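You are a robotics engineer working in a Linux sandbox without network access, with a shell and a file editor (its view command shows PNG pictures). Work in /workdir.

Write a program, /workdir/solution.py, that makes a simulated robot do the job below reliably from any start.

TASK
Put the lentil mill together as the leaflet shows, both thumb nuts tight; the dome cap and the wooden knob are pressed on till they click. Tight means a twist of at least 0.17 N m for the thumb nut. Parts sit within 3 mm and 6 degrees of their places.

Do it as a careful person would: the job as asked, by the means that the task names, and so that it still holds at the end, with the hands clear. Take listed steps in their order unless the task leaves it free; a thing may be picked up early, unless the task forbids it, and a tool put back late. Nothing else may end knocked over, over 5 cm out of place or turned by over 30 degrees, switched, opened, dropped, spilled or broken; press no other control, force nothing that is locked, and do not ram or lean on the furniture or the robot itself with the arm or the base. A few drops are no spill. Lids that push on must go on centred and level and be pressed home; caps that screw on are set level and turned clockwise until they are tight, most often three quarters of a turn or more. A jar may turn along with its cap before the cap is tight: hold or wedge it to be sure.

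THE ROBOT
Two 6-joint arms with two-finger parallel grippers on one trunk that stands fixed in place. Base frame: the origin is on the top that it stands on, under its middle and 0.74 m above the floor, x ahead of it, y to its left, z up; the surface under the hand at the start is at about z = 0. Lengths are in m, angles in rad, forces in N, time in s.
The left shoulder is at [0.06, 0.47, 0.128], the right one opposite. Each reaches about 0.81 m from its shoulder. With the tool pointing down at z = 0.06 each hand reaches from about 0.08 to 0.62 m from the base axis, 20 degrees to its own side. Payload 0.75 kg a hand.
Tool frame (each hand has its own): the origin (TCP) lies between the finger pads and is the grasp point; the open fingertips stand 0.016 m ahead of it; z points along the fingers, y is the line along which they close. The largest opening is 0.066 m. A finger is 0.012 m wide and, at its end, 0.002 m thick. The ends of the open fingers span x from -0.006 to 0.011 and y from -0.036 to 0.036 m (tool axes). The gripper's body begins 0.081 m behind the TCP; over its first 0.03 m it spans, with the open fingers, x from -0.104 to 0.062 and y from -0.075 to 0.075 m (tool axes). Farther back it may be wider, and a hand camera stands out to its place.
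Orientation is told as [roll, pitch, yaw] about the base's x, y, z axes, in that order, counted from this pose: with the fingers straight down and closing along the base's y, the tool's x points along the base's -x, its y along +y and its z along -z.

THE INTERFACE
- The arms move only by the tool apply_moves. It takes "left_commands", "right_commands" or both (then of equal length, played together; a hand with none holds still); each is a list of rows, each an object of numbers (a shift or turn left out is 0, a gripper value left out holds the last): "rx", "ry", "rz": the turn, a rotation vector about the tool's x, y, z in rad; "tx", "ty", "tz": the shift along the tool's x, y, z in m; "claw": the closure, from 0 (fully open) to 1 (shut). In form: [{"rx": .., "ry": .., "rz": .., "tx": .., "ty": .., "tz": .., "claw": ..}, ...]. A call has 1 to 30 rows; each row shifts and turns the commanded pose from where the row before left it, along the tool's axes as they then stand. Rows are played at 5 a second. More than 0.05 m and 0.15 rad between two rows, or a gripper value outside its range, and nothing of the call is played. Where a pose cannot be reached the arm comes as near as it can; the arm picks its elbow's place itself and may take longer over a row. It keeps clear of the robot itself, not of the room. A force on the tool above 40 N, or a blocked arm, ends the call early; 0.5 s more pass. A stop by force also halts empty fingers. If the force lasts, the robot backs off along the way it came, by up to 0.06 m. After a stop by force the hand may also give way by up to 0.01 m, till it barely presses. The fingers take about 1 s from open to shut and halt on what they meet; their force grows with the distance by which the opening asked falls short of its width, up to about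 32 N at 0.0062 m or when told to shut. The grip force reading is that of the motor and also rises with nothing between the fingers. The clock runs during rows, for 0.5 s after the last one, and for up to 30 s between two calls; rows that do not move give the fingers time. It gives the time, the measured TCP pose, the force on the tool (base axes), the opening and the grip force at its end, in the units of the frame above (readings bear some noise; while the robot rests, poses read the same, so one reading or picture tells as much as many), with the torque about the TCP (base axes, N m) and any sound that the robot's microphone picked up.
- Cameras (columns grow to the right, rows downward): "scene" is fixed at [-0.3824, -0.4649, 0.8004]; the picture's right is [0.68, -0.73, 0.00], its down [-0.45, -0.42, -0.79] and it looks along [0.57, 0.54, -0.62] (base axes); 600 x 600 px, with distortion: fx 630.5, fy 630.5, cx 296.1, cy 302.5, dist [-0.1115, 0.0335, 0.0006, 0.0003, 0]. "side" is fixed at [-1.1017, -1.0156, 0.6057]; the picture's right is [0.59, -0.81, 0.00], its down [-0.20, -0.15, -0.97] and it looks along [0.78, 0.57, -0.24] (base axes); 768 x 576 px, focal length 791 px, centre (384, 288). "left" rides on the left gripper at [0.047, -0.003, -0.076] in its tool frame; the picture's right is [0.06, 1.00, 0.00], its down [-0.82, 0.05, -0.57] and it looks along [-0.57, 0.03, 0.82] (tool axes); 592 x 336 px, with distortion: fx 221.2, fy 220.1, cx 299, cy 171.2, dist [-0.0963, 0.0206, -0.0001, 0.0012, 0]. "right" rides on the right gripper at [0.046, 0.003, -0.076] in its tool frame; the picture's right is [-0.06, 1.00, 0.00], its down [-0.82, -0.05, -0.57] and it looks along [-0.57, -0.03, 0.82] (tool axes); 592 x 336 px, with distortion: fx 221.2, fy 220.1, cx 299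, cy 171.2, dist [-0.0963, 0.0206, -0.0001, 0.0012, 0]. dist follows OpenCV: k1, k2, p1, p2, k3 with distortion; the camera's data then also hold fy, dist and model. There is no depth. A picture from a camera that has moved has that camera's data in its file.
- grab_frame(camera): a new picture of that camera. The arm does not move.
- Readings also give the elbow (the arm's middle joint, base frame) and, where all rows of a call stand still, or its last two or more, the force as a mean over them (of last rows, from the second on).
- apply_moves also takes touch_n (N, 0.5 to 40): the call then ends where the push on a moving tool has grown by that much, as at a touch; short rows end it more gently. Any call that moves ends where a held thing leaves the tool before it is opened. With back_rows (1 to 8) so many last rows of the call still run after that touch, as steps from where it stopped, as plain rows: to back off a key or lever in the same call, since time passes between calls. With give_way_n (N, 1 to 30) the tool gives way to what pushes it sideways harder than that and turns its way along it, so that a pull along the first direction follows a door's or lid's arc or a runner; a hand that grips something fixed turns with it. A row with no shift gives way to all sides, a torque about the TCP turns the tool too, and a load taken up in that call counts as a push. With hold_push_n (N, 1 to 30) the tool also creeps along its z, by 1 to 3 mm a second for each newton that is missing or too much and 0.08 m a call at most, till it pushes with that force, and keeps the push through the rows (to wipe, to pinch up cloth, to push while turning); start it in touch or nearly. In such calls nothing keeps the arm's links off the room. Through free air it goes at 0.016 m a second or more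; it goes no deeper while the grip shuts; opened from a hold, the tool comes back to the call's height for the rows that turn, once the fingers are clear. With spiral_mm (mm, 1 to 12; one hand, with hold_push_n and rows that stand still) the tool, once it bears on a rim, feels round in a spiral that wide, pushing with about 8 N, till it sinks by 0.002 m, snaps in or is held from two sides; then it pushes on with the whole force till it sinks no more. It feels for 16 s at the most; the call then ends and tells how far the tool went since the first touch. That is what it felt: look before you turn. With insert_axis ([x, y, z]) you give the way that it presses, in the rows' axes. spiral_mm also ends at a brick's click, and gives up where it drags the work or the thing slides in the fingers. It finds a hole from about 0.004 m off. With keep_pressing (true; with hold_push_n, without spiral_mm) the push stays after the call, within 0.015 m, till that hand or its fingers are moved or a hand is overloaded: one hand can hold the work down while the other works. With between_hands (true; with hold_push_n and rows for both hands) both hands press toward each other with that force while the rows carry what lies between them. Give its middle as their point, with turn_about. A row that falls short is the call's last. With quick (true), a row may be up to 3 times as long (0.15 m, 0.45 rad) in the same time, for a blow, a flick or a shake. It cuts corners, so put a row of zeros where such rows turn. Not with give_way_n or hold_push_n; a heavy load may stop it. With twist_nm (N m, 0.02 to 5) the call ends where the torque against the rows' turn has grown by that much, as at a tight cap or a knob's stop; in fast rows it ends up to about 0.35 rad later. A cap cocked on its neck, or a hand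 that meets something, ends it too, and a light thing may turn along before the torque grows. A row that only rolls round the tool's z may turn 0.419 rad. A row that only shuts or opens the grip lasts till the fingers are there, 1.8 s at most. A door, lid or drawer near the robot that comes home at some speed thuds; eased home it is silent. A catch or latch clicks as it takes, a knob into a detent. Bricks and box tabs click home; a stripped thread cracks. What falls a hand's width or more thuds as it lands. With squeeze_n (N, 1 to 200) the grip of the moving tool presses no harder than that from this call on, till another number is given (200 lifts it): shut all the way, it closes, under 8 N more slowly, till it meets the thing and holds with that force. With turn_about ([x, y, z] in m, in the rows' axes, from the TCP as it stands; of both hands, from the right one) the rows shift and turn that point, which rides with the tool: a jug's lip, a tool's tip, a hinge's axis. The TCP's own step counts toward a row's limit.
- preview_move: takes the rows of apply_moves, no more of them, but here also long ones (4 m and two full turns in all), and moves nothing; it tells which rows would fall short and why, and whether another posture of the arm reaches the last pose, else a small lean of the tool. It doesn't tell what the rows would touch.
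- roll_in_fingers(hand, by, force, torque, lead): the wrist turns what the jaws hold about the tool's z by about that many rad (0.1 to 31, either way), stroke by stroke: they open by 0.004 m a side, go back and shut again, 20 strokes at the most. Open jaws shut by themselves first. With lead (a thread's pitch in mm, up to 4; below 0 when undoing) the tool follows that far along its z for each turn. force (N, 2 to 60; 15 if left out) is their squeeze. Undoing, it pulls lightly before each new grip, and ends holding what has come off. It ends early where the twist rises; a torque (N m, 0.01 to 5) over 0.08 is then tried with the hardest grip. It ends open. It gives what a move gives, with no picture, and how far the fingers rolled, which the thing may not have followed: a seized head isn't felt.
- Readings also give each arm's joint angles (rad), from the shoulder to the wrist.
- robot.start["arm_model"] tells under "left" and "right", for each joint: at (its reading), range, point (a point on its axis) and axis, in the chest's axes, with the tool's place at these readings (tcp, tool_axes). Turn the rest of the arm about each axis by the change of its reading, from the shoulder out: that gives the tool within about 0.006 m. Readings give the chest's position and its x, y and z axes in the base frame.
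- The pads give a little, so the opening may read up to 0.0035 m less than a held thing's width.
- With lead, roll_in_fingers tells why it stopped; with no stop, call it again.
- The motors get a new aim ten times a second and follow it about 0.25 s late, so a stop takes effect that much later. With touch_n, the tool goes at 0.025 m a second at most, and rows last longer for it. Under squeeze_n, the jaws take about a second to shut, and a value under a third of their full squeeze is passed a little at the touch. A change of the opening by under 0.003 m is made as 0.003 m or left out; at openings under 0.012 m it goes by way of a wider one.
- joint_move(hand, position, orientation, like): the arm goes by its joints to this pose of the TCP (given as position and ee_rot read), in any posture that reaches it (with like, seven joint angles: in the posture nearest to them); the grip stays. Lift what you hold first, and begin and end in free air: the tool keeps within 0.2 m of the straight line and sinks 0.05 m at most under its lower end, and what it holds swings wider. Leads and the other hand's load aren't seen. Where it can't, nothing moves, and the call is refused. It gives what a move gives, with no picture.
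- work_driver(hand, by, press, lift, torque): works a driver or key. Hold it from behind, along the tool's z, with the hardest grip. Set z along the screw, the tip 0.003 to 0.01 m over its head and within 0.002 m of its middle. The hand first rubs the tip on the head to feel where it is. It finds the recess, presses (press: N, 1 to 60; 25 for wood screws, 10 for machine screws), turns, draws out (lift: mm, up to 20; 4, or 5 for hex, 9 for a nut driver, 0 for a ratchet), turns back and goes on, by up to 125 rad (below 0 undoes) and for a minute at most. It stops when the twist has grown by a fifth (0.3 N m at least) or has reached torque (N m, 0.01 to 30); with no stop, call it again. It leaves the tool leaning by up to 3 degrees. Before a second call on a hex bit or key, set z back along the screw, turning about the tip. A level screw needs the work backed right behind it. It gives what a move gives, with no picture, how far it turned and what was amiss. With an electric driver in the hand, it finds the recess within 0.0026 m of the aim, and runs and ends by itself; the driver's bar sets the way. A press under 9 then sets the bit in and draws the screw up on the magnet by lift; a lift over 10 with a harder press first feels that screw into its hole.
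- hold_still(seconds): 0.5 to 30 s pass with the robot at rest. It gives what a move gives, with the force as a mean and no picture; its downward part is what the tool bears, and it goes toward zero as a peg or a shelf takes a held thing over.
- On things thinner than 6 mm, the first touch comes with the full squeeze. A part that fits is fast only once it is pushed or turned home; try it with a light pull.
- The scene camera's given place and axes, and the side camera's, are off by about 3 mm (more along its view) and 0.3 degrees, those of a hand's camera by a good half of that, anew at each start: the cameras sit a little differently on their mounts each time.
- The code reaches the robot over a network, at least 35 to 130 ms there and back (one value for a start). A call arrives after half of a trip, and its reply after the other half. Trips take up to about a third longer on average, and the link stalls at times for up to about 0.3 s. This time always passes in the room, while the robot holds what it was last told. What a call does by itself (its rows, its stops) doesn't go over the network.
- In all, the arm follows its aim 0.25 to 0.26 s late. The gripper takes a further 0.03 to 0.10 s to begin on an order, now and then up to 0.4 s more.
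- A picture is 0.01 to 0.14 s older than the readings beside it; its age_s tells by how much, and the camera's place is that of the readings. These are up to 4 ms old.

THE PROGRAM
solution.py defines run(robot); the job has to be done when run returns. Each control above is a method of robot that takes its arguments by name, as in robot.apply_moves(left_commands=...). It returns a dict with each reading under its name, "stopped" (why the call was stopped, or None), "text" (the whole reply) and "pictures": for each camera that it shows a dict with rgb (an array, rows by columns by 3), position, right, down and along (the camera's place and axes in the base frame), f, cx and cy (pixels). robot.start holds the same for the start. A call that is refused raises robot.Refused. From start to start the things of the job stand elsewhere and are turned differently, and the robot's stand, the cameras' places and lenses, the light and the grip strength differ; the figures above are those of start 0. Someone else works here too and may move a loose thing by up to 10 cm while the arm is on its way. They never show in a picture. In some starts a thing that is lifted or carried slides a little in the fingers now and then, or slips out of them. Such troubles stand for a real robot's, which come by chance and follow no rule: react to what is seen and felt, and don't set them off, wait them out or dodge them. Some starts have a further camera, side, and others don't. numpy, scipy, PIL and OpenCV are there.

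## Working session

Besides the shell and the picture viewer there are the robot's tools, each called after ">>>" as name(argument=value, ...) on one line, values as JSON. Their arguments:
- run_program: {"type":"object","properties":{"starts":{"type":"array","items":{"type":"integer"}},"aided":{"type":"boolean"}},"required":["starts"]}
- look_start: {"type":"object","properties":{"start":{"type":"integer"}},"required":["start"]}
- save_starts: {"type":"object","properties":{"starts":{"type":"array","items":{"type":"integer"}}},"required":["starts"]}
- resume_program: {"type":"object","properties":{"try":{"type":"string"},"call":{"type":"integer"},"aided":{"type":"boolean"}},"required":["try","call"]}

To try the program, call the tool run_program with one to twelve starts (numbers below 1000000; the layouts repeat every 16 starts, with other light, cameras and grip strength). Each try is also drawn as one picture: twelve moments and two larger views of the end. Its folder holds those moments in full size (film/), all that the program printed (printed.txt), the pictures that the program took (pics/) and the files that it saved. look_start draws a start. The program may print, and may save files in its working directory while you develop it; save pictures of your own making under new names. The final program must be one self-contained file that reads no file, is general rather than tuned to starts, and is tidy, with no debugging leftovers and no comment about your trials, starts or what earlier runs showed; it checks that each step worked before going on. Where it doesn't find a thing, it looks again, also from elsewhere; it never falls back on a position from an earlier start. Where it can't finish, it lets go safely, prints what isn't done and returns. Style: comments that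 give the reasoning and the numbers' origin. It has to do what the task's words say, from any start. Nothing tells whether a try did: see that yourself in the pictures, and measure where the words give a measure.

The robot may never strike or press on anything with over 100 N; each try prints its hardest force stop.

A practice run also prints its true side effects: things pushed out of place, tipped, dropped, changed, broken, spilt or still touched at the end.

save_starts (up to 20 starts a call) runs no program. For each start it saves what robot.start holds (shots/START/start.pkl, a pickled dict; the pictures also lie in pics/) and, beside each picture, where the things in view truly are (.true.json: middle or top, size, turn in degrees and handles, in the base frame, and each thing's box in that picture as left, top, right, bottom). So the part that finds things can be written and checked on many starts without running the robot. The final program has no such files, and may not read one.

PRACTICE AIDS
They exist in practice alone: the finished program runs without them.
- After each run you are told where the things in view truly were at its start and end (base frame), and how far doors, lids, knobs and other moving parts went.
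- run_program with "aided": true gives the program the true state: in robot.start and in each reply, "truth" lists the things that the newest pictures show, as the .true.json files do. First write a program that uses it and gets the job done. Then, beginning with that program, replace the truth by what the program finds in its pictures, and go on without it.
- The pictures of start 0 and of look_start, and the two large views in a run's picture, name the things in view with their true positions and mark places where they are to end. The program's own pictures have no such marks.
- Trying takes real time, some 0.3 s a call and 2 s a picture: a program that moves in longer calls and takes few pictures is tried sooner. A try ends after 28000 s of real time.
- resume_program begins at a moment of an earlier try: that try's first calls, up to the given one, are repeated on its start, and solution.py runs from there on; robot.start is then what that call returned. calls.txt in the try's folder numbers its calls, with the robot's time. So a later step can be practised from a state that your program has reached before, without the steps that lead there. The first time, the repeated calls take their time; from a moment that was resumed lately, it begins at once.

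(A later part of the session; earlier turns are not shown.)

```bash
cd /workdir && cat src/i_hand.py
```

```text
# ----------------------------------------------------------------------------
# Taking a part, and putting it down
# ----------------------------------------------------------------------------

# A way to carry a part: the hand takes it by hold with the tool at grip (part's frame) and brings it to place.
Plan = namedtuple('Plan', 'strain arm hold grip place')
NO_PLAN = Plan(np.inf, None, None, None, None)


def easiest(*plans):
    return min(plans, key=lambda plan: plan.strain)


def headroom(kind, place, grip):
    """How far above its grip the hand waits: the fingertips 15 mm over the part."""
    return kind.top(place) - apply(place @ grip, FINGER_TIP)[:, 2].min() + 0.015


def headings(kind, up, count=12):
    """Poses all round in which a part rests at the origin with its direction up pointing up."""
    axis = np.cross(up, UP)
    R = turn(unit(axis + (0, 1e-9, 0)) * np.arctan2(np.linalg.norm(axis), up[2]))
    return [frame(yaw=yaw) @ kind.resting(R) for yaw in 2 * half_turn(count)]


def next_ups(kind, up):
    """The directions to turn up next, for a fallen part that has up pointing up.

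    The hand can tip it by little more than a quarter turn; let go there, it falls onto its nearest rest.
    """
    if up[2] > (-0.7 if kind is CRANK else -0.15):
        return [UP]
    if kind is CRANK:
        # On its back, the fingers can't get at its pin; set down on its hub and over 40 degrees askew, it rolls over.
        return [unit((0.45, side, -0.4)) for side in (-0.8, 0.8)]
    # The ring's lugs must come to lie neither between the fingers nor underneath.
    around = np.pi / 4 + 2 * half_turn(4) if kind is RING else 2 * half_turn(12)
    bearings = around if up[2] < -0.99 else [np.arctan2(up[1], up[0])]
    return [np.array([-up[2] * np.cos(t), -up[2] * np.sin(t), np.hypot(*up[:2])]) for t in bearings]


class Planner:
    """Weighs the ways to take one part, with everything else where it is now, and remembers what it has weighed."""

    def __init__(self, bench, part, more=()):
        self.bench, self.part, self.kind = bench, part, part.kind
        self.clutter, self.known = bench.clutter(part, more), {}

    def recall(self, weigh, arm, place, grip):
        key = weigh, arm, grip.hold, np.round(place @ grip.tool + 1e-7, 4).tobytes()
            self.known[key] = weigh(arm, place, grip)

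    def on_table(self, arm, place, grip):
        # Across the drawer the jaws have only 5 mm to spare, which can't be helped.
        points = np.vstack([self.clutter, apply(place, self.kind.cloud)]) if grip.hold.width < 0.05 else self.clutter
        tool = place @ grip.tool
        tried = sum(other is arm and np.linalg.norm(gap(tool, pose) / (0.01, 0.01, 0.01, 0.3, 0.3, 0.3)) < 1
                    for other, pose in self.part.tries[:-1])
        return tried + self.bench.strain(arm, tool, grip.hold.jaws, points, headroom(self.kind, place, grip.tool))

    def on_mill(self, arm, place, grip):
        if self.kind is DRAWER:
            return max(self.bench.strain(arm, place @ frame((x, 0, 0)) @ grip.tool, FULL_OPENING, self.clutter, 0.04)
                       for x in (-0.095, -0.041))
        return self.bench.strain(arm, place @ grip.tool, grip.hold.width + 0.008, self.clutter,
                                 WAYS_IN[self.kind][0] * MM + 0.015)

    def carry(self, arm, start, grips, ends, weigh_end, onward=None, best=NO_PLAN):
        """The easiest plan from start to one of ends, or best; onward gives the strain of what follows an end."""
        for grip in grips:
            if best.strain < grip.strain + 0.2:
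                break
            first = grip.strain + self.recall(self.on_table, arm, start, grip)
            for end in ends if first < best.strain else ():
                strain = first + self.recall(weigh_end, arm, end, grip)
                if strain < best.strain:
                    best = easiest(best, Plan(strain + (onward(end) if onward else 0), arm, grip.hold, grip.tool, end))
        return best

    def to_seat(self, start):
        """The left hand fits every part: the mill stands within its easy reach, but not within the right one's."""
        if not stands(start):
            return NO_PLAN
        seat = self.bench.rig.mill @ self.part.seat
        ends = [seat @ frame(yaw=t) for t in self.kind.turns()]
        if 'grips' not in self.known:
            self.known['grips'] = grips_for(self.kind, self.kind.holds[:1])
        return self.carry(self.bench.left, start, self.known['grips'], ends, self.on_mill)

    def to_table(self, start, ups, spots, onward=None):
        """The easiest plan to bring the part to one of spots, the first ones rather, with one of ups pointing up."""
        ways = [(grips_for(self.kind, self.kind.holds, start[2, :3], up), headings(self.kind, up)) for up in ups]
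        if np.allclose(ups[0], start[2, :3]):
            ways.append((endwise_grips(self.kind, ups[0]), ways[0][1]))
        best = NO_PLAN
        for number, spot in enumerate(spots):
            if best.strain < 1 + 0.3 * number:
                break
            for grips, poses in ways:
                places = [frame(spot) @ pose for pose in poses]
                for arm in self.bench.arms:
                    best = self.carry(arm, start, grips, places, self.on_table, onward, best)
        return best

    def onward(self, place):
        """The strain of the move that would follow from place."""
        alike = place[:3, 3] if stands(place) and not self.kind.fold else place
        key = np.round(alike, 3).tobytes()
            self.known[key] = (self.to_seat(place) if stands(place) else self.to_table(
                place, next_ups(self.kind, place[2, :3]), [place[:3, 3] * (1, 1, 0)])).strain

    def shift(self, shunned=None):
        """The easiest plan to set the part where it can be taken on from; a fallen one is tipped, if possible."""
        start, spots = self.part.place, self.bench.spots(self.part)
        if shunned:
            spots = [spot for spot in spots if np.linalg.norm(spot - shunned.place[:3, 3]) > 0.1]
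        nearest = sorted(spots, key=lambda spot: np.linalg.norm(spot - start[:3, 3]))[:1]
        plan = NO_PLAN
        if not stands(start):
            plan = self.to_table(start, next_ups(self.kind, start[2, :3]), spots[:8] + nearest)
        return plan if plan.strain < 4 else easiest(plan, self.to_table(start, [start[2, :3]], spots, self.onward))


class Handling(Finder):
    """Picking up and setting down, each checked by eye and by the fingers' opening."""

    def lane(self):
        """The table that the drawer and the fingers on its sides pass over."""
        return apply(self.rig.mill, lattice((-0.175, -0.062), (-0.042, 0.042), 0.0, 0.006))

    def spots(self, part):
        """Free places on the table, those nearest to the middle between the arms first."""
        keep_lane = part.kind is not DRAWER and self.part(DRAWER).state != 'fitted'
        clutter = self.clutter(part, [self.lane()] if keep_lane else [])
        tree = cKDTree(clutter[clutter[:, 2] < 0.13, :2])
        places = lattice((0.14, 0.46), (-0.12, 0.42), 0.0, 0.02)
        radius = np.hypot(*apply(part.kind.resting(part.place[:3, :3]), part.kind.cloud).T[:2]).max()
        spare = tree.query(places[:, :2])[0] - radius
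        cost = np.linalg.norm(places - (0.22, 0.04, 0), axis=1) - 2 * np.minimum(spare, 0.05)
        spots = []
        for index in np.argsort(cost):
            if spare[index] > 0.012 and all(np.linalg.norm(places[index] - spot) > 0.035 for spot in spots):
                spots.append(places[index])
        return spots[:25]

    def sight_loose(self, shot, part, reach):
        """Where a part on the table is, within reach px of where it was thought to be; None if it isn't there."""
        kind = part.kind
        turns = half_turn(8) / 2 if kind.fold == 4 else half_turn(12) if kind is RING else (0,)
        guesses = [part.place @ frame(yaw=t) for t in (turns if abs(part.place[2, 2]) > 0.95 else (0,))]
        if kind.fold in (1, 2) or not stands(part.place):
            guesses += [nudge(part.place, np.r_[0, 0, 0, 0, 0, t]) for t in (-0.15, 0.15)]
        sight, same = (self.sight_on_table(shot, kind, some, 0.02, reach) for some in (guesses, guesses[:1]))
        if kind is RING and same and same.score > sight.score - 0.015:
            sight = same   # its lugs count for little in the score, so a new heading has to earn its place
        if kind is DRAWER and stands(part.place):
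            # From afar it is much the same back to front; from here the right way round scores 0.1 to 0.2 more.
            about = [guess @ frame((0.088, 0, 0), yaw=np.pi) for guess in guesses]
            other = self.sight_on_table(shot, kind, about, 0.02, reach)
            sight = other if sight and other and other.score > sight.score + 0.03 else sight
        log_sight('loose', part, sight, shot)  # DEV
        if not sight or sight.score < (0.36 if stands(part.place) else 0.28):
            return None
        return part.alike(levelled(sight.place))

    def lies_otherwise(self, shot, part):
        """Whether a close shot shows a fallen part at another rest than was thought; if so, that is noted."""
        thought = Lead(part.kind, part.place)
        leads = [thought, *self.rivals(shot, thought)]
        for lead in leads:
            self.rate(lead, [shot])
        best = max(leads, key=lambda lead: lead.evidence)
        log('   rests', [(int(lead.place[2, 2] * 100), int(lead.score * 100), int(lead.evidence)) for lead in leads])  # DEV
        if best.score < 0.4 or best.evidence < 1.3 * thought.evidence or abs(best.place[2, 2] - part.place[2, 2]) < 0.5:
            return False
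        self.put(part, best.place)
        return True

    def sight_lugs(self, shot, pose, others):
        """The ring may have turned about its own axis in the fingers, which only its lugs tell."""
        others, info = others + [(RING_BODY, pose)], belief(shot, 0.0002, (0.002, 0.002, 0.03), pose[:3, :3].T)
        sights = [Sight(shot, RING_LUGS, pose @ frame(yaw=t), info, others=others, reaches=(2, 2))
                  for t in (0, -0.05, 0.05, -0.1, 0.1, -0.15, 0.15, -0.2, 0.2)]
        best = max(sights, key=lambda sight: sight.score)
        log('   turned', sights[0].score, best.score, best.count)  # DEV
        return best.pose if best.score > max(0.4, sights[0].score + 0.15) else pose

    def sight_slid(self, shot, arm, others, shifts, tilts=(0.0,), spins=(0.0,)):
        """Fits the held part slid between the pads by one of shifts, tilted about them, and spun about its own axis."""
        mount, model, pads = self.rig.mount(arm.side), arm.held.kind.model, frame((0.002, 0, 0.009))
        shifts, found = shifts @ mount[:3, :3], []
        for tilt, spin in product(tilts, spins):
            pose = inverse(mount) @ pads @ frame(R=turn((0, tilt, 0))) @ inverse(pads) @ arm.grip @ frame(yaw=spin)
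            outline = Outline(shot, model, pose, others)
            if len(outline.points) >= 12:
                scores = outline.agreement(apply(pose, outline.points) + shifts[:, None]) - 0.1 * abs(tilt)
                found.append((scores.max(), frame(shifts[scores.argmax()]) @ pose))
        info = belief(shot, (0.003, 0.0005, 0.003), (0.005, 0.1 if len(tilts) > 1 else 0.008, 0.03), mount[:3, :3])
        sights = [Sight(shot, model, pose, info, others=others) for _, pose in sorted(found, key=lambda f: -f[0])[:5]]
        return max(sights, key=lambda sight: sight.score, default=None)

    def sight_held(self, shot, arm, first=False):
        """Corrects the held part's pose in the hand; tells whether it was made out. At first it is not yet lifted."""
        kind, mount, others = arm.held.kind, self.rig.mount(arm.side), self.screens(shot, arm.held)
        # The ways in which it may have moved, the simplest first, each with the least score that bears it out.
        if first:
            shot = shot.by_tint() if kind is CAP else shot
            spread = (0.0012, 0.0006, 0.001), (0.005, 0.005, 0.1)
            ways = [(0.38, lattice((-0.004, 0.004), 0, (-0.001, 0.001), 0.0005))]
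        else:
            spread = (0.001, 0.0005, 0.0005), (0.005, 0.008, 0.03)
            shifts = lattice((-0.007, 0.007), 0, (-0.007, 0.012), 0.001)
            faint = 0.1 * (kind is CRANK)   # black between black fingers, it scores that much less than the others
            ways = [(0.5 - faint, shifts), (0.45 - faint, shifts, np.linspace(-0.48, 0.48, 33))]
        sight = Sight(shot, kind.model, inverse(mount) @ arm.grip, belief(shot, *spread, mount[:3, :3]), others=others)
        if kind is SPINDLE and not first and sight.score < 0.45:
            ways.append((0.5, shifts, np.linspace(-0.15, 0.15, 7), np.linspace(-0.7, 0.7, 11)))
        # A looser fit scores up to 0.11 better by chance alone, and a round part fits at almost any tilt.
        bar = sight.score + 0.12
        for least, *way in ways:
            slid = self.sight_slid(shot, arm, others, *way)
            if slid and slid.score > max(least, bar):
                log('   SLID', sight.score, len(way))  # DEV
                sight, bar = slid, slid.score + 0.04
        if kind is RING:
            sight.pose = self.sight_lugs(shot, sight.pose, others)
        log_sight('held', arm.held, sight, shot, gap(mount @ sight.pose, arm.grip) * 1e3)  # DEV
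        if sight.score > 0.3:
            arm.grip = mount @ sight.pose
        return sight.score > 0.3

    def close_on(self, arm, part, place, hold, grip):
        """From just above a part at place, brings the tool to grip (part's frame) and closes the fingers."""
        try:
            arm.arrive(place @ grip, 0.005 * UP)
            arm.fingers(0.0)
            log('   opening', arm.opening * 1e3, hold.width * 1e3, arm.reply[arm.side + '_finger_force'])  # DEV
            if not hold.fits(arm.opening):
                part.state = 'loose'   # nor is it on the mill, if it was thought to be there
                raise Trouble('the fingers did not close on the %s' % part.kind.name)
        except Trouble:
            if part.state == 'loose':
                part.lose()
                part.misses.append(part.cloud.mean(0))
            arm.fingers(hold.jaws)
            raise
        # The fingers have centred it; it still stands where it did, which tells its height and its lean.
        arm.held, arm.hold, arm.grip, part.state = part, hold, inverse(arm.pose) @ place, 'held'
        arm.grip[:3, 3] -= (0, apply(arm.grip, hold.point)[1], 0)

    def grasp(self, arm, *how):
        self.close_on(arm, *how)
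        self.sight_held(arm.look(), arm, first=True)

    def take(self, part, plan):
        """Picks up a loose part. Returns False, with the part's place corrected, if it lies otherwise than planned."""
        arm, planned, rise = plan.arm, part.place, headroom(part.kind, part.place, plan.grip)
        part.tries.append((arm, planned @ plan.grip))
        self.make_way(arm)
        self.travel(arm, lifted(planned @ plan.grip, rise), plan.hold.jaws)
        for reach in (24, 8):
            shot = arm.look()
            if part.tumbled and self.lies_otherwise(shot, part):
                return False
            place = self.sight_loose(shot, part, reach)
            if place is None:
                part.state = 'missing'
                part.misses.append(part.cloud.mean(0))
                raise Trouble('the %s is not where it was' % part.kind.name)
            self.put(part, part.kind.grounded(place, planned))
            over = lifted(place @ plan.grip, rise)
            if (np.hypot(*gap(place, planned)[:2]) > 0.012 or abs(gap(place, planned)[5]) > 0.15
                    or any(arm.rough(tool, 0.01) is None for tool in (over, place @ plan.grip))):
                return False
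            if np.hypot(*gap(over, arm.pose)[:2]) < 0.004 and abs(gap(over, arm.pose)[5]) < 0.05:
                break
            arm.glide(over, rest=2)
        self.grasp(arm, part, place, plan.hold, plan.grip)
        part.tries.clear()
        arm.glide(lifted(arm.pose, 0.03), rest=0)
        return True

    def let_go(self, arm, state, play=0.008):
        """Opens the fingers a little and draws the hand straight up."""
        part = arm.held
        part.place = arm.pose @ arm.grip
        arm.relax()
        arm.fingers(min(FULL_OPENING, arm.hold.width + play))
        arm.held, part.state = None, state
        self.rise_clear(arm)

    def set_down(self, arm, place):
        """Stands the held part on the table."""
        part = arm.held
        self.travel(arm, lifted(place, 0.025) @ inverse(arm.grip))
        part.tumbled |= not self.sight_held(arm.look(), arm)
        tool = lifted(place, -0.002) @ inverse(arm.grip)
        if arm.rough(tool, 0.0) is None:   # it has turned in the fingers, and no reach is left to make up for that
            tool = lifted(arm.pose, -part.kind.foot(arm.pose @ arm.grip) - 0.002)
            part.tumbled = True
        try:
            arm.glide(lifted(tool, max(0.0, 0.001 - apply(tool, FINGER_TIP)[:, 2].min())), speed=0.03)
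        except Trouble:
            if not arm.reply['stopped']:
                raise
            part.tumbled = True   # it has met the table sooner than was thought, or has left the fingers
        log('   set down', gap(place, arm.pose @ arm.grip) * 1e3)  # DEV
        self.let_go(arm, 'loose', play=0.012)
        part.place = part.kind.grounded(upright(part.place) if stands(place) else part.place, place)
        if part.tumbled:
            part.lose()   # it may have rolled, or fallen over again

    def put_aside(self, arm):
        """Sets the held part down wherever there is room, the same way up as it was taken."""
        part, grip = arm.held, Grip(0, arm.hold, inverse(arm.grip))
        planner, poses = Planner(self, part), headings(part.kind, UP if stands(part.place) else part.place[2, :3])
        places = [frame(spot) @ pose for spot in self.spots(part) for pose in poses]
        self.set_down(arm, min(places, key=lambda place: planner.on_table(arm, place, grip)))
```

```bash
cd /workdir && cat src/k_steps.py
```

```text
# ----------------------------------------------------------------------------
# The job, step by step, and what to do after a mishap
# ----------------------------------------------------------------------------

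ROUNDS = 42   # moves and mishaps allowed for one step; turning a fallen part upright again may take 20


class Job(Fitting):

    first_shots = ()   # those of the calibration, which also serve the first search

    def shift(self, part, plan):
        log('  shift', part.kind.name, plan.arm.side, plan.hold.point * 1e3, plan.hold.width, plan.hold.jaws, plan.strain, plan.place[:2, 3] * 1e3)  # DEV
        if self.take(part, plan):
            self.set_down(plan.arm, plan.place)

    def in_lane(self, part):
        if part.kind is DRAWER or self.part(DRAWER).state == 'fitted':
            return False
        return cKDTree(self.lane()[:, :2]).query(part.cloud[:, :2])[0].min() < 0.006

    def hemmed_in(self, part):
        """Whether the parts still to be fitted before it would leave no good way to take a loose part."""
        coming = [apply(self.rig.mill @ other.seat, other.kind.cloud) for other in self.parts[:self.parts.index(part)]]
        up = part.place[2, :3]
        grips = [grip for grip in grips_for(part.kind, part.kind.holds[:1], up, up) if grip.strain < 0.7]

        def within_reach(planner):
            return any(planner.on_table(arm, part.place, grip) < 1.5 for grip in grips for arm in self.arms)

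        return not within_reach(Planner(self, part, coming)) and within_reach(Planner(self, part))

    def free(self, part):
        """Shifts a neighbour of a part that the fingers can't get at."""
        gaps = {other: cKDTree(part.cloud[:, :2]).query(other.cloud[:, :2])[0].min()
                for other in self.those('loose') if other is not part}
        for other in sorted(gaps, key=gaps.get):
            plan = Planner(self, other).shift(part) if gaps[other] < 0.04 else NO_PLAN
            if plan is not NO_PLAN:
                return self.shift(other, plan)
        part.lose()   # it may not lie as it seemed to
        raise Trouble('no grip suits the %s' % part.kind.name)

    def fetch(self, part):
        """One move toward having a loose part in the left hand: it may first be shifted, and so may others."""
        for other in self.those('loose'):
            if other is not part and (self.in_lane(other) or self.hemmed_in(other)):
                plan = Planner(self, other).shift()
                if plan is not NO_PLAN:
                    return self.shift(other, plan)
                if self.in_lane(other):
                    return self.free(other)
        planner = Planner(self, part)
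        plan = planner.to_seat(part.place)
        # The spindle is safest in its block: on the table it has only its journal to stand on.
        reluctance = 4.0 if part.kind is SPINDLE else 0.5
        if plan.strain > reluctance + 0.7:
            detour = planner.shift()
            if detour.strain + reluctance < plan.strain:
                return self.shift(part, detour)
        if plan is NO_PLAN:
            return self.free(part)
        log('  plan', part.kind.name, plan.strain, [np.degrees(Rotation.from_matrix((p @ plan.grip)[:3, :3] @ HAND_DOWN).as_euler('xyz'))[1:] for p in (part.place, plan.place)])  # DEV
        if self.take(part, plan):
            part.seat, part.on_stud = inverse(self.rig.mill) @ plan.place, False
            self.left.heard = self.right.heard = ''

    def seat_part(self, place):
        """Takes the held part from its first close fit to its place."""
        way = {NUT: self.screw_on, CAP: self.press_on, KNOB: self.set_knob}.get(self.left.held.kind, self.slide_down)
        way(self.left, place)

    def sight_perched(self, shot, part):
        """Fits a part that is on its spindle or stud, at whatever height and heading it rests there."""
        kind, place = part.kind, self.rig.mill @ part.seat
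        levels = np.array((0, 3, 6) + WAYS_IN[kind][1]) * MM
        turns = wrap(np.arange(0, 2 * np.pi / kind.fold, 0.1), 2 * np.pi / kind.fold) if kind.fold else (0,)
        # Below its last close fit it can only be headed the right way, unless the spindle has turned with it.
        guesses = [lifted(place, level) @ frame(yaw=t) for level in levels
                   for t in (turns if level >= levels[-1] or kind in (CONE, CRANK) else (0,))]
        return seek(shot, kind.model, guesses, belief(shot, (0.0008, 0.0008, 0.003), (0.02, 0.02, 0.1)), 2,
                    self.screens(shot, part), 6)

    def take_up_again(self, part):
        """Looks at a part that was left on the mill, and goes on with it if it is not home."""
        arm, kind, place = self.left, part.kind, self.rig.mill @ part.seat
        planner = Planner(self, part)
        strain, hold, grip = min((Grip(grip.strain + planner.on_mill(arm, place, grip), grip.hold, grip.tool)
                                  for grip in grips_for(kind, [kind.hold.snug])), key=lambda grip: grip.strain)
        if strain == np.inf:
            raise Trouble('no grip suits the %s where it is' % kind.name)
        self.make_way(arm)
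        self.travel(arm, lifted(place @ grip, WAYS_IN[kind][0] * MM + 0.015), hold.jaws)
        shot = arm.look()
        sight = self.sight_perched(shot, part)
        log_sight('loose', part, sight, shot, sight and gap(sight.place, place) * 1e3)  # DEV
        if not sight or sight.score < 0.42:
            part.lose()
            raise Trouble('the %s is not on the mill' % kind.name)
        part.place = place
        part.place = part.alike(sight.place)
        off = gap(part.place, place)
        if kind not in (NUT, CAP) and off[2] < HOME_GAP and np.hypot(*off[3:5]) < JAMMED:
            part.state, part.place = 'fitted', place @ frame(yaw=off[5] * (kind is CRANK))
            return
        arm.glide(lifted(upright(part.place) @ grip, 0.02))
        self.grasp(arm, part, upright(part.place), hold, grip)
        self.sight_held(arm.look(), arm)
        if np.hypot(*gap(arm.pose @ arm.grip, place)[3:5]) > JAMMED and not part.on_stud:
            raise Trouble('the %s is askew' % kind.name)
        if not part.on_stud:
            arm.dip(0.004)
        self.seat_part(place)

    def still_fit(self, arm):
        """Whether the hand could bring the part to its seat as it holds it now."""
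        part, grip = arm.held, Grip(0, arm.hold, inverse(arm.grip))
        return (arm is self.left and stands(part.place) and -grip.tool[2, 2] > 0.9
                and Planner(self, part).on_mill(arm, self.rig.mill @ part.seat, grip) < 3)

    def take_stock(self, keep=None):
        """After a mishap: notes what has left the fingers, and gets the hands into free air, holding at most keep."""
        self.spindle_turn = None
        for arm in self.arms:
            part = arm.held
            if part:
                arm.relax()
                arm.fingers(0.0)
                place = self.rig.mill @ part.seat
                if arm.opening > 0.001:
                    self.sight_held(arm.look(), arm)
                else:
                    arm.held, part.place = None, arm.pose @ arm.grip
                    part.lose()
                    log('   DROPPED', part.kind.name, part.place[:3, 3] * 1e3)  # DEV
                    if np.hypot(*gap(part.place, place)[:2]) < (0.08 if part.kind is DRAWER else 0.01):
                        part.place = part.place if part.kind is DRAWER else place
                        part.state, self.crank_seen = 'perched', False
            self.rise_clear(arm)
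            if arm.held and not (arm.held is keep and self.still_fit(arm)):
                self.put_aside(arm)   # on the table it stands level again, and can be taken afresh

    def advance(self, part):
        """Does the next thing that the step with this part calls for."""
        if part.state == 'held' and part.kind is DRAWER:
            self.slide_in(self.left)
        elif part.state == 'held':
            self.seat_part(self.lower(self.left))
        elif self.those('missing'):
            shots, self.first_shots = self.first_shots, ()
            self.search(shots)
        elif part.kind is KNOB and not self.crank_seen:
            self.survey_crank()
        elif part.kind is KNOB and abs(self.swing()) > CRANK_PLAY:
            self.turn_crank()
        elif part.kind is CRANK and part.state == 'loose' and self.spindle_turn is None:
            self.survey_spindle()
        elif part.state == 'loose':
            self.fetch(part)
        else:
            {DRAWER: self.push_drawer, KNOB: self.pinch_knob}.get(part.kind, self.take_up_again)(part)

    def prepare(self):
        for arm in self.arms:
            arm.anchor(arm.home)
        self.find_furniture()
        self.first_shots = self.calibrate(self.right) + self.calibrate(self.left)
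        for shot in self.first_shots:
            self.rig.place(shot)
        self.refine_leaflet(self.first_shots)
        log_rig(self)  # DEV

    def assemble(self):
        rounds, troubled = dict.fromkeys(self.parts, 0), False
        while len(self.those('fitted')) < len(self.parts):
            part = next(part for part in self.parts if part.state != 'fitted')
            rounds[part] += 1
            if rounds[part] > ROUNDS:
                raise Trouble('too many mishaps with the %s' % part.kind.name)
            log_round(self, part, rounds[part], troubled)  # DEV
            try:
                if troubled:
                    # On the table the spindle has only its journal to stand on: mostly it stays in the hand.
                    self.take_stock(part if part.kind is SPINDLE and rounds[part] % 6 else None)
                troubled = False
                self.advance(part)
            except (Trouble, self.robot.Refused) as trouble:
                log('TROUBLE', str(trouble)[:200], [f'{f.name}:{f.lineno}' for f in traceback.extract_tb(trouble.__traceback__)][1:])  # DEV
                print('Mishap with the %s: %s' % (part.kind.name, str(trouble).partition(';')[0]))
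                rounds[part] += ROUNDS // 3 * isinstance(trouble, NotFound)
                troubled = True
            if 'pop' in self.left.heard + self.right.heard and self.part(CAP).state == 'fitted':
                # The cap has been prised off its catch.
                self.part(CAP).state, self.left.heard, self.right.heard = 'perched', '', ''

    def withdraw(self):
        """Leaves the hands empty and clear of everything, as far as that can be done safely."""
        for action in (self.take_stock, lambda: self.make_way(self.left), lambda: self.make_way(self.right)):
            try:
                action()
            except (Trouble, self.robot.Refused) as trouble:
                print('On withdrawing: %s' % trouble)


def run(robot):
    robot = Counted(robot)  # DEV
    job = Job(robot)
    try:
        job.prepare()
        job.assemble()
    except (Trouble, robot.Refused) as trouble:
        print('Giving up: %s' % trouble)
    finally:
        job.withdraw()
    undone = [part.kind.name for part in job.parts if part.state != 'fitted']
    print('Not fitted: ' + ', '.join(undone) if undone else 'The mill is put together.')
```

```bash
cd /workdir && cat src/h_find.py
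```

```text
# ----------------------------------------------------------------------------
# Finding the mill, the leaflet and the parts
# ----------------------------------------------------------------------------

# Views of the mill (yaw, pitch, distance, roll) that bend each joint of an arm in different ways.
MILL_VIEWS = {'left': ((-0.8, 0, 0.24), (0.4, 0, 0.2), (-0.4, -0.5, 0.24), (-1.0, -0.3, 0.24), (-2.2, -0.1, 0.2),
                       (-2.9, 0, 0.18), (-1.4, 0, 0.2, 0.3), (-0.3, 0, 0.2, -0.3), (-1.0, 0.2, 0.18), (-0.6, 0, 0.17)),
              'right': ((1.1, -0.5, 0.27), (1.9, -0.5, 0.27, -0.3), (0.3, -0.4, 0.27, 0.4), (1.1, -0.7, 0.3),
                        (2.6, 0, 0.26, -0.5), (1.2, -0.25, 0.27), (0, -0.5, 0.35))}
SEARCH_SHOTS = 30      # some 12 cover the whole table
SURVEY_HEIGHT = 0.15   # the fingertips then pass 20 mm over the spindle, the tallest part


class Survey(Bench):

    def screens(self, shot, *sought):
        """What may hide the things sought (parts, or MILL) in a shot, with poses in the camera's frame."""
        things = [(part.kind.model, part.place) for part in self.those('perched', 'fitted') if part not in sought]
        things += [(arm.held.kind.model, arm.pose @ arm.grip) for arm in self.arms if arm.held not in (None, *sought)]
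        things += [] if MILL in sought else [(MILL, self.rig.mill)]
        return [(model, inverse(shot.pose) @ place) for model, place in things]

    def room_shots(self):
        """Pictures of the whole table: from the fixed cameras, then from each hand."""
        for camera in ('scene', 'side'):
            if camera in self.robot.start['pictures']:
                yield Shot(self.robot.grab_frame(camera=camera)['pictures'][camera])
        for arm in self.arms:
            inward = -np.sign(arm.chain.shoulder[1])
            arm.anchor(arm.need(frame((0.3, -0.2 * inward, 0.3), hand_axes(0.9 * inward))))
            yield arm.look()
            arm.anchor(arm.home)

    def find_furniture(self):
        """The mill and the leaflet: both stand ahead of the robot and face it, more or less."""
        mill = leaflet = None
        for shot in self.room_shots():
            keep(shot, 'room')  # DEV
            flat = belief(shot, (1, 1, 0.001), (0.001, 0.001, 0.2))
            if mill is None:
                guesses = [frame(at, yaw=yaw) for at in lattice((0.25, 0.45), (-0.1, 0.3), 0, 0.05)
                           for yaw in (-0.15, 0, 0.15)]
                sight = seek(shot, MILL, guesses, flat, 22, (), 8, WIDE)
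                log('room mill', sight and (sight.score, sight.count, sight.place[:3, 3] * 1e3))  # DEV
                mill = upright(sight.place, 0.0) if sight and sight.score > 0.45 and sight.count > 200 else None
            if leaflet is None:
                guesses = [frame(at, yaw=yaw) for at in lattice((0.42, 0.62), (-0.15, 0.35), 0, 0.05)
                           for yaw in np.linspace(-0.25, 0.25, 11)]
                sight = seek(shot, LEAFLET, guesses, flat, 22, (), 10, WIDE)
                log('room leaflet', sight and (sight.score, sight.count, sight.place[:3, 3] * 1e3))  # DEV
                leaflet = upright(sight.place, 0.0) if sight and sight.score > 0.5 and sight.count > 100 else None
            if mill is not None and leaflet is not None:
                break
        if mill is None:
            raise Trouble('the mill is not to be seen')
        self.rig.mill_guess, self.leaflet = mill, leaflet

    def sight_mill(self, shot, reach=15):
        if sum(side == shot.side for side, *_ in self.rig.sights) < 2:
            # An arm's first sights may be off by 6 degrees and 30 mm: try other rolls and distances, too.
            pose = inverse(shot.pose) @ self.rig.mill
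            guesses = [shot.pose @ nudge(pose, np.r_[pose[:3, 3] * farther, 0, 0, roll])
                       for roll in np.linspace(-0.12, 0.12, 5) for farther in (-0.05, 0, 0.05)]
            reach = 45
        else:
            guesses = [self.rig.mill]
        sight = seek(shot, MILL, guesses, belief(shot, 0.02, 0.06), reach, self.screens(shot, MILL), 4, WIDE)
        log_sight('mill', None, sight, shot, sight and gap(sight.place, self.rig.mill) * 1e3)  # DEV
        if sight and sight.score > 0.45 and sight.count > 200:
            self.rig.learn(sight)
            self.rig.place(shot)

    def look_from(self, arm, tool):
        """A shot with the hand at tool, or None if the way there is barred: there are other places to look from."""
        try:
            self.make_way(arm)
            self.travel(arm, tool, FULL_OPENING)
        except (Trouble, self.robot.Refused) as trouble:
            log('   no look', str(trouble))  # DEV
            print('A view is left out: %s' % trouble)
            return None
        return arm.look()

    def view(self, arm, target, yaw, pitch, distance, roll=0.0, on_table=False):
        """Looks at target from distance or a little farther, with the hand so turned; None if it can't get there."""
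        R, mount = hand_axes(yaw, pitch, roll), self.rig.mounts[arm.side]
        for farther in (0, 0.025, 0.05):
            # The line of sight passes between the fingertips.
            tool = frame(target - R @ (unit((-0.27, 0, 0.96)) * (distance + farther) + mount[:3, 3]), R)
            high = tool[2, 3] > self.unseen_height() + 0.03
            hidden = on_table and not self.sharpness(arm.blank, tool @ mount, target[None] * (1, 1, 0.5))[0]
            if high and not hidden and self.strain(arm, tool, FULL_OPENING, self.clutter(), 0.0) < 2.5:
                return self.look_from(arm, tool)
        return None

    def calibrate(self, arm):
        shots = []
        for view in MILL_VIEWS[arm.side]:
            shot = self.view(arm, self.rig.mill[:3, 3] + DECK * MM * UP, *view)
            if shot is not None:
                self.sight_mill(shot)
                shots.append(shot)
        if sum(side == arm.side for side, *_ in self.rig.sights) < 3:
            raise Trouble('the %s hand does not make out the mill' % arm.side)
        return shots

    def refine_leaflet(self, shots):
        """From afar the leaflet's distance is unsure by 20 mm; the hands' shots show it from close by."""
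        sights = [seek(shot, LEAFLET, [self.leaflet], belief(shot, (0.02, 0.01, 0.001), (0.002, 0.002, 0.03)), 16,
                       self.screens(shot), 1, WIDE) for shot in shots]
        steps = [gap(sight.place, self.leaflet) for sight in sights
                 if sight and sight.score > 0.55 and sight.count > 50]
        log('leaflet', len(steps), np.array(steps).reshape(-1, 6)[:, 0] * 1e3)  # DEV
        if len(steps) > 2:
            self.leaflet = upright(nudge(self.leaflet, np.median(steps, axis=0)), 0.0)

    def off_leaflet(self, points):
        """Which of points lie before or beside the leaflet, whose edges and drawings would pass for parts."""
        if self.leaflet is None:
            return np.ones(len(points), bool)
        x, y, _ = apply(inverse(self.leaflet), points).T
        return (x < -0.008) | (np.abs(y) > LEAFLET_SIZE[1] * MM + 0.005)

    def table(self):
        """Cells of the table where a part may lie."""
        cells = lattice((0.02, 0.58), self.rig.mill[1, 3] + np.array([-0.38, 0.46]), 0.01, 0.02)
        fixed = [apply(self.rig.mill, MILL_CLOUD), POST[POST[:, 2] < 0.05]]
        keep = cKDTree(np.vstack(fixed)[:, :2]).query(cells[:, :2])[0] > 0.012
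        for arm in self.arms:
            keep &= np.hypot(*(cells - arm.chain.shoulder).T[:2]) > 0.12
        return cells[keep & self.off_leaflet(cells)]

    def sharpness(self, shot, camera, points):
        """Pixels per mm with which the camera of shot shows points of the table from the pose camera."""
        seen = apply(inverse(camera), points)
        distance = np.linalg.norm(seen, axis=1)
        back = inverse(self.rig.mill)
        clear = ~MILL_BOX.hides(apply(back, points), apply(back, camera[:3, 3]))
        pixels = shot.project(seen)
        for margin in ((12, 12), (-12, 12), (0, -12)):
            clear &= shot.shows(pixels + margin)
        return shot.focal[0] * MM / distance * np.sqrt((camera[2, 3] - points[:, 2]) / distance) * clear

    def outlooks(self, cells):
        """The poses from which a hand can look down on the table, and how sharply each shows each cell."""
        poses = []
        for arm in self.arms:
            for at in lattice((0.08, 0.5), (-0.36, 0.6), SURVEY_HEIGHT, 0.06):
                for yaw in np.arange(8) * np.pi / 4:
                    tool = frame(at, hand_axes(yaw))
                    q = arm.rough(tool)
                    if q is not None and abs(q[5]) < 2.6:
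                        poses.append((arm, tool, q, self.sharpness(arm.blank, tool @ self.rig.mount(arm.side), cells)))
        return poses

    def tour(self, weights_of, shots=()):
        """Yields shots of the table, each from where it shows most of what has not been seen well.

        weights_of tells for cells how likely the things sought lie there.
        """
        cells = self.table()
        weights, poses, last = weights_of(cells), self.outlooks(cells), self.left

        def worth(sharpness):
            """The chance that a part is made out: none at 0.5 px per mm, most often at 0.9."""
            return np.interp(sharpness, (0.5, 0.9), (0, 0.85))

        for shot in shots:
            weights = weights * (1 - worth(self.sharpness(shot, shot.pose, cells)))
        while poses:
            clutter = self.clutter()
            gains = [weights @ worth(sharp) / (1 + 0.1 * np.abs(q - arm.q).max() + 0.4 * (arm is not last))
                     for arm, _, q, sharp in poses]
            for index in np.argsort(gains)[::-1]:
                arm, tool, q, sharp = poses[index]
                if self.strain(arm, tool, FULL_OPENING, clutter, 0.0) < 0.5:
                    break
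            else:
                return
            del poses[index]
            shot = self.look_from(arm, tool)
            if shot is not None:
                weights, last = weights * (1 - worth(sharp)), arm
                log('   tour', arm.side, tool[:2, 3] * 1e3, gains[index], weights.sum())  # DEV
                yield shot


def rings(z, *radii):
    shape = Lathe([(radius, z) for radius in radii], pitch=1)
    return shape.points, shape.tangents


def level_edges(kind, z, middle):
    """The edges of a part at height z, about the point middle on its x axis."""
    points, tangents = kind.model.edges(9 * UP)
    level = (np.abs(points[:, 2] - z * MM) < 0.2 * MM) & (np.hypot(*tangents.T[:2]) > 0.9)
    return points[level] - (middle * MM, 0, 0), tangents[level]


def half_turn(count):
    return np.arange(count) * np.pi / count


def standing(yaws=(0.0,), middle=0.0, height=0.0):
    return [frame(height * MM * UP, yaw=yaw) @ frame((-middle * MM, 0, 0)) for yaw in yaws]


# The outline by which a part shows from above, the yaws at which to try it, and the poses that it may stand for.
Sign = namedtuple('Sign', 'kind outline yaws poses')
SIGNS = [Sign(DRAWER, level_edges(DRAWER, 32, 44), half_turn(36), standing(ALONG, 44)),
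         Sign(CRANK, level_edges(CRANK, 11.5, 32), half_turn(36), standing(ALONG, 32)),
         Sign(SPINDLE, rings(BLOCK_TOP, 27), [0], standing(half_turn(4) / 2, height=BLOCK_TOP)),
         Sign(CONE, rings(20, 10.2, 5.6), [0], standing(half_turn(6) / 2)),
         Sign(RING, rings(19.9, 23.9, 18.9), [0], standing(half_turn(12))),
         Sign(HOPPER, rings(36, 36.1, 33.9, 9.6, 5.4), [0], standing(half_turn(36))),
         Sign(NUT, rings(15, 11.7, 3.1), [0], standing()),
         Sign(COLLAR, rings(9.8, 10.55, 5.15), [0], standing()),
         Sign(CAP, rings(7, 8.5), [0], standing()),
         Sign(KNOB, rings(21, 13.4), [0], standing())]
LARGE = (DRAWER, SPINDLE, RING, HOPPER, CRANK)   # their details may pass for the small round parts


def shown_edges(kind, rest, eye):
    """The edge points and tangents that show from eye, of a part that lies at rest."""
    eye = apply(inverse(rest), eye)
    points, tangents = kind.model.edges(eye)
    keep = tangents.any(1) & ~kind.model.hides(points, eye)
    return apply(rest, points[keep]), tangents[keep] @ rest[:3, :3].T


def fallen_sign(kind, rest):
    """The sign of a part that lies at rest: all that shows of it from straight above."""
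    points, tangents = shown_edges(kind, rest, 9 * UP)
    level = np.hypot(*tangents.T[:2]) > 0.5
    outline = points[level], unit(tangents[level] * (1, 1, 0))
    if abs(rest[2, 2]) > 0.99:
        return Sign(kind, outline, [0], [frame(yaw=yaw) @ rest for yaw in half_turn(12 if kind.fold else 1)])
    return Sign(kind, outline, 2 * half_turn(72 if kind in (SPINDLE, CRANK) else 18),
                [frame(yaw=yaw) @ rest for yaw in (0, np.pi)])


FALLEN_SIGNS = [fallen_sign(sign.kind, rest) for sign in SIGNS for rest in sign.kind.rests[1:]]
# Dropped straight, the spindle stays standing on its journal.
FALLEN_SIGNS.append(Sign(SPINDLE, [edges[::2] for edges in shown_edges(SPINDLE, SPINDLE.rests[0], (-0.12, 0, 0.226))],
                         None, standing(half_turn(4) / 2, height=12)))


def in_block(kind, place):
    return kind is SPINDLE and stands(place) and kind.foot(place) > 0.0025


def footprint(cloud):
    """Points that fill what a part covers of the table."""
    middle = cloud[:, :2].mean(0)
    return np.vstack([middle + share * (cloud[:, :2] - middle) for share in (1, 0.8, 0.6, 0.4, 0.2)])


def shows_hole(shot, pose):
    """Whether the middle of the cap's underside is darker than the face around it; on the dome it is brighter."""
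    middle, face = (shot.sample(shot.project(apply(pose, rings(0, r)[0]))[None]).mean() for r in (1.2, 5.8))
    return middle < 0.9 * face


def shows_black(shot, sight):
    """Whether the crank's bar is much darker than the table on both sides of it."""
    bar = apply(sight.place, np.linspace((0.016, 0, 0.0087), (0.054, 0, 0.0087), 12))
    aside = 0.016 * unit(np.cross(UP, bar[-1] - bar[0]))
    on, *beside = (shot.sample(shot.project(apply(inverse(shot.pose), bar + step))[None]).mean()
                   for step in (0, aside, -aside))
    return on < 0.6 * min(beside)


class Lead:
    """A place where a part of some kind may lie. Each shot that shows it votes: a weight, a score, a count of edges."""

    def __init__(self, kind, place, sign=None, spot=None, peak=0.0):
        self.kind, self.place, self.sign, self.spot, self.peak = kind, place, sign, spot, peak
        self.votes = {}

    @property
    def middle(self):
        return apply(self.place, self.kind.cloud.mean(0))

    @property
    def weight(self):
        return sum(weight for weight, _, _ in self.votes.values())

    @property
    def score(self):
        return sum(weight * score for weight, score, _ in self.votes.values()) / (self.weight + 1e-9)

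    @property
    def evidence(self):
        """A wrong rest may score as well as the right one, but it accounts for fewer edges."""
        return sum(weight * (score - 0.2) * count for weight, score, count in self.votes.values())

    def looks(self, targets, within=0.025):
        """How many of targets, as those of the close looks, lie at this place."""
        return sum(np.linalg.norm(target - self.middle) < within for target in targets)

    def outdone(self, leads):
        return self.sign and any(other.kind is self.kind and np.linalg.norm(other.middle - self.middle) < 0.015
                                 and other.evidence > self.evidence for other in leads)


class Finder(Survey):

    def put(self, part, place):
        part.place, part.state = place, 'loose'
        part.tumbled |= not stands(place)
        if in_block(part.kind, place):
            self.block = place

    def sight_on_table(self, shot, kind, guesses, spread, reach):
        """Fits a part that lies on the table, within reach px of one of guesses."""
        model = SPINDLE_IN_BLOCK if in_block(kind, guesses[0]) else kind.model
        # How a fallen part lies is known only roughly, and the height of its origin changes with that.
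        tilt, height = (0.004, 0.0012) if is_level(guesses[0]) else (0.04, 0.0015)
        info, others = belief(shot, (spread, spread, height), (tilt, tilt, 0.2)), self.screens(shot)
        sight = seek(shot.by_tint() if kind is CAP else shot, model, guesses, info, reach, others, min(4, len(guesses)))
        tumbled = any(part.tumbled for part in self.parts if part.kind is kind)
        if sight and tumbled and 0.25 < sight.score < 0.6 and kind in (DRAWER, CONE, RING, HOPPER):
            # It may lean on something; by chance alone the looser fit scores up to 0.11 better.
            leaning = Sight(shot, model, sight.pose, belief(shot, (spread, spread, 0.003), 0.15), None, others, WIDE)
            sight = leaning if leaning.score > sight.score + 0.12 else sight
        if sight and sight.score > 0.2 and kind is SPINDLE and not stands(sight.place):
            # Its squares may lie any way up.
            rolled = [sight.place @ frame(yaw=t) for t in half_turn(6) / 2]
            sight = seek(shot, model, rolled, info, 1, others, 3) or sight
        if sight and kind is CAP and guesses[0][2, 2] < -0.9 and not shows_hole(shot, sight.pose):
            sight.score /= 2
        if sight and kind is CRANK and sight.score > 0.2 and shows_black(shot, sight):
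            sight.score += 0.1   # in a dim picture, none of the edges within its outline shows
        return sight

    def blockers(self):
        """Clouds of the things that hide the table."""
        clouds = [apply(self.rig.mill, MILL_CLOUD), POST] + [part.cloud for part in self.those('perched', 'fitted')]
        foot = lattice((-0.1, 0.1), (-0.1, 0.1), (0, 0.07), 0.2)
        clouds += [arm.chain.shoulder * (1, 1, 0) + foot for arm in self.arms]
        if self.leaflet is not None:
            clouds.append(apply(self.leaflet, np.vstack([LEAFLET_CLOUD, LEAFLET_CLOUD * (1, 1, 0)])))
        return clouds

    def collect(self, shot, leads, kinds, fallen, known):
        """Adds a lead for each outline of one of kinds that stands out in a shot; those in fallen may lie anyhow."""
        y = self.rig.mill[1, 3]
        area = (0.0, y - 0.43), (0.64, y + WALL_Y)
        views = [TopView(picture, area, self.blockers()) for picture in (shot, shot.by_tint())]
        # Wood grain scores up to 0.3 on a long outline, and 0.44 on a small ring.
        tries = [(sign, views[sign.kind is CAP], 0.32 if sign.kind in (DRAWER, CRANK) else 0.42) for sign in SIGNS
                 if sign.kind in kinds]
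        for kind in fallen:
            # A fallen part's outline changes with the line of sight: it only stands out with the known parts blanked.
            view = TopView(shot.by_tint() if kind is CAP else shot, area, self.blockers() + known)
            tries += [(sign, view, 0.2) for sign in FALLEN_SIGNS if sign.kind is kind]
        for sign, view, least in tries:
            leans = sign.yaws is None
            peaks = view.leaning_peaks(*sign.outline, 4) if leans else view.peaks(*sign.outline, sign.yaws, 3)
            for peak, *spot, yaw in peaks:
                spot = np.r_[spot, 0]
                rivals = [lead.peak for lead in leads if lead.sign is sign and np.linalg.norm(lead.spot - spot) < 0.006]
                if peak > max([least] + rivals):
                    guesses = [frame(spot, yaw=yaw) @ pose for pose in sign.poses]
                    sight = self.sight_on_table(shot, sign.kind, guesses, 0.004, 4)
                    fair = sight and sight.score > 0.3
                    if fair and self.off_leaflet(apply(sight.place, sign.kind.cloud)).mean() > 0.8:
                        leads.append(Lead(sign.kind, sign.kind.grounded(sight.place, guesses[0]), sign, spot, peak))

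    def rivals(self, shot, lead):
        """Leads for each way in which a small part may lie where lead has it: its outlines are much alike."""
        kind = lead.kind
        for rest in kind.rests if kind not in (DRAWER, SPINDLE, HOPPER, CRANK) else ():
            yaws = 2 * half_turn(18) if abs(rest[2, 2]) < 0.99 else half_turn(12 if kind.fold else 1)
            guesses = [frame(lead.middle * (1, 1, 0), yaw=yaw) @ rest for yaw in yaws]
            sight = self.sight_on_table(shot, kind, guesses, 0.006, 10)
            if sight and sight.score > 0.3:
                yield Lead(kind, kind.grounded(sight.place, rest), True, lead.spot)

    def rate(self, lead, shots):
        """Lets the shots vote, each by its sharpness there and by the share of the part that it shows.

        The sharpest comes first, as it tells the place best: far from the mill the two arms disagree by up to 8 mm.
        """
        fresh = {shot: self.sharpness(shot, shot.pose, lead.middle[None] * (1, 1, 0.5))[0]
                 for shot in shots if shot not in lead.votes}
        for shot, sharp in sorted(fresh.items(), key=lambda pair: -pair[1]):
            sight = sharp > 0.55 and self.sight_on_table(shot, lead.kind, [lead.place], 0.004, 3 + 2 * int(sharp))
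            lead.votes[shot] = ((sharp - 0.5) * sight.share, sight.score, sight.count) if sight else (0.0, 0.0, 0)
            if sight and sight.score > 0.4 and lead.votes[shot] == max(lead.votes.values()):
                lead.place = lead.kind.grounded(sight.place, lead.place)

    def choose(self, leads, parts, targets, lenience):
        """Gives each of parts the best lead of its kind that lies clear of better ones; returns those leads.

        A fallen part's lead may score less by lenience.
        """
        chosen, taken = [], [apply(self.rig.mill, lattice((-0.06, 0.06), (-0.096, 0.096), 0, 0.002))[:, :2],
                             footprint(POST[POST[:, 2] < 0.03])]
        if self.block is not None and self.part(SPINDLE) not in parts:
            taken.append(footprint(apply(self.block, BLOCK_CLOUD)))
        fell = any(part.tumbled for part in parts)
        for part in parts:
            part.state = 'missing'

        def merit(lead):
            """Its score, less what earlier tries to take the part from there tell against it."""
            misses = sum(lead.looks(part.misses) for part in parts if part.kind is lead.kind)
            return lead.score - 0.05 * misses + lenience * (not stands(lead.place))

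        leads = [lead for lead in leads if merit(lead) > (0.4 if lead.kind in LARGE or lead.looks(targets) else 0.33)
                 and (lead.weight > (0.15 if lead.score > 0.65 else 0.3) or lead.looks(targets) < 2)]
        for lead in sorted(leads, key=lambda lead: -merit(lead) - 0.3 * (lead.kind in LARGE)):
            part = next((part for part in parts if part.kind is lead.kind and part.state == 'missing'), None)
            cloud = apply(lead.place, lead.kind.cloud)
            overlap = np.mean(cKDTree(np.vstack(taken)).query(footprint(cloud))[0] < 0.002)
            # A part that fell may lean on something, or lie across one that was there before.
            leaning, beneath = lead.score > 0.55 and overlap < 0.6, lead.sign is None and lead.score > 0.4
            apart = not lead.looks([other.middle for other in chosen], 0.01)
            if part and (overlap < 0.2 or fell and apart and (leaning or beneath)) and not lead.outdone(leads):
                self.put(part, lead.place)
                chosen.append(lead)
                taken.append(footprint(apply(self.block, BLOCK_CLOUD) if in_block(lead.kind, lead.place) else cloud))
        return chosen

    def close_look(self, target, earlier):
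        """A shot of target from near, by whichever hand can get there, or None; each time from another side."""
        for pitch in (-0.4, 0.0):
            for arm in sorted(self.arms, key=lambda arm: np.linalg.norm(arm.chain.shoulder - target)):
                x, y, _ = target - arm.chain.shoulder
                for yaw in np.arctan2(y, x) + 1.9 * earlier + np.array([0, 0.5, -0.5, 1.1, -1.1, 2.4, -2.4]):
                    shot = self.view(arm, target, yaw, pitch, 0.15, on_table=True)
                    if shot is not None:
                        return shot
        return None

    def search(self, shots):
        """Finds the missing parts, most likely near where they last were; also notes others that have moved."""
        parts, shots, targets = self.those('missing', 'loose'), list(shots), []
        kinds, known = {part.kind for part in parts}, [part.cloud for part in self.those('loose')]
        fallen = {part.kind for part in self.those('missing') if part.tumbled}
        lasts = [part.place[:2, 3] for part in self.those('missing') if part.place is not None]
        leads = [Lead(part.kind, part.place) for part in self.those('loose')]
        for lead in leads:
            lead.votes[None] = (0.4, 0.7, 0)   # as from one good shot
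        for shot in shots:
            self.collect(shot, leads, kinds, fallen, known)

        def weights_of(cells):
            nearness = [np.exp(-(np.linalg.norm(cells[:, :2] - last, axis=1) / 0.09) ** 2) for last in lasts]
            return sum(nearness, np.full(len(cells), 0.01))

        def doubtful(lead):
            needed = 2 if lead.weight < 0.3 or lead.sign and lead.kind in fallen else lead.score < 0.5
            return lead.looks(targets) < needed

        tour = self.tour(weights_of, tuple(shots))
        for number in range(SEARCH_SHOTS):
            for lead in leads:
                self.rate(lead, shots)
            # Fallen parts score 0.3 to 0.55, and chance up to 0.35: the longer nothing better shows, the less will do.
            chosen = self.choose(leads, parts, targets, min(0.08, 0.005 * number))
            doubts = [lead for lead in chosen if doubtful(lead)]
            log('   search', len(shots), [p.kind.name for p in self.those('missing')], [(d.kind.name, int(d.score * 100), int(d.weight * 100), int(d.place[2, 2] * 100)) for d in doubts])  # DEV
            if len(chosen) < len(parts):
                shot = next(tour, None)
            elif doubts:
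                shot = self.close_look(doubts[0].middle, doubts[0].looks(targets))
                targets.append(doubts[0].middle)
                if shot is not None and doubts[0].kind in fallen:
                    leads += list(self.rivals(shot, doubts[0]))
            else:
                log_found(chosen, shots)  # DEV
                return
            if shot is not None:
                keep(shot, 'tour')  # DEV
                shots.append(shot)
                self.collect(shot, leads, kinds, fallen, known)
        for part in self.those('missing'):
            part.lose()
        if self.those('missing'):
            raise NotFound('the %s is not to be found' % self.those('missing')[0].kind.name)
```

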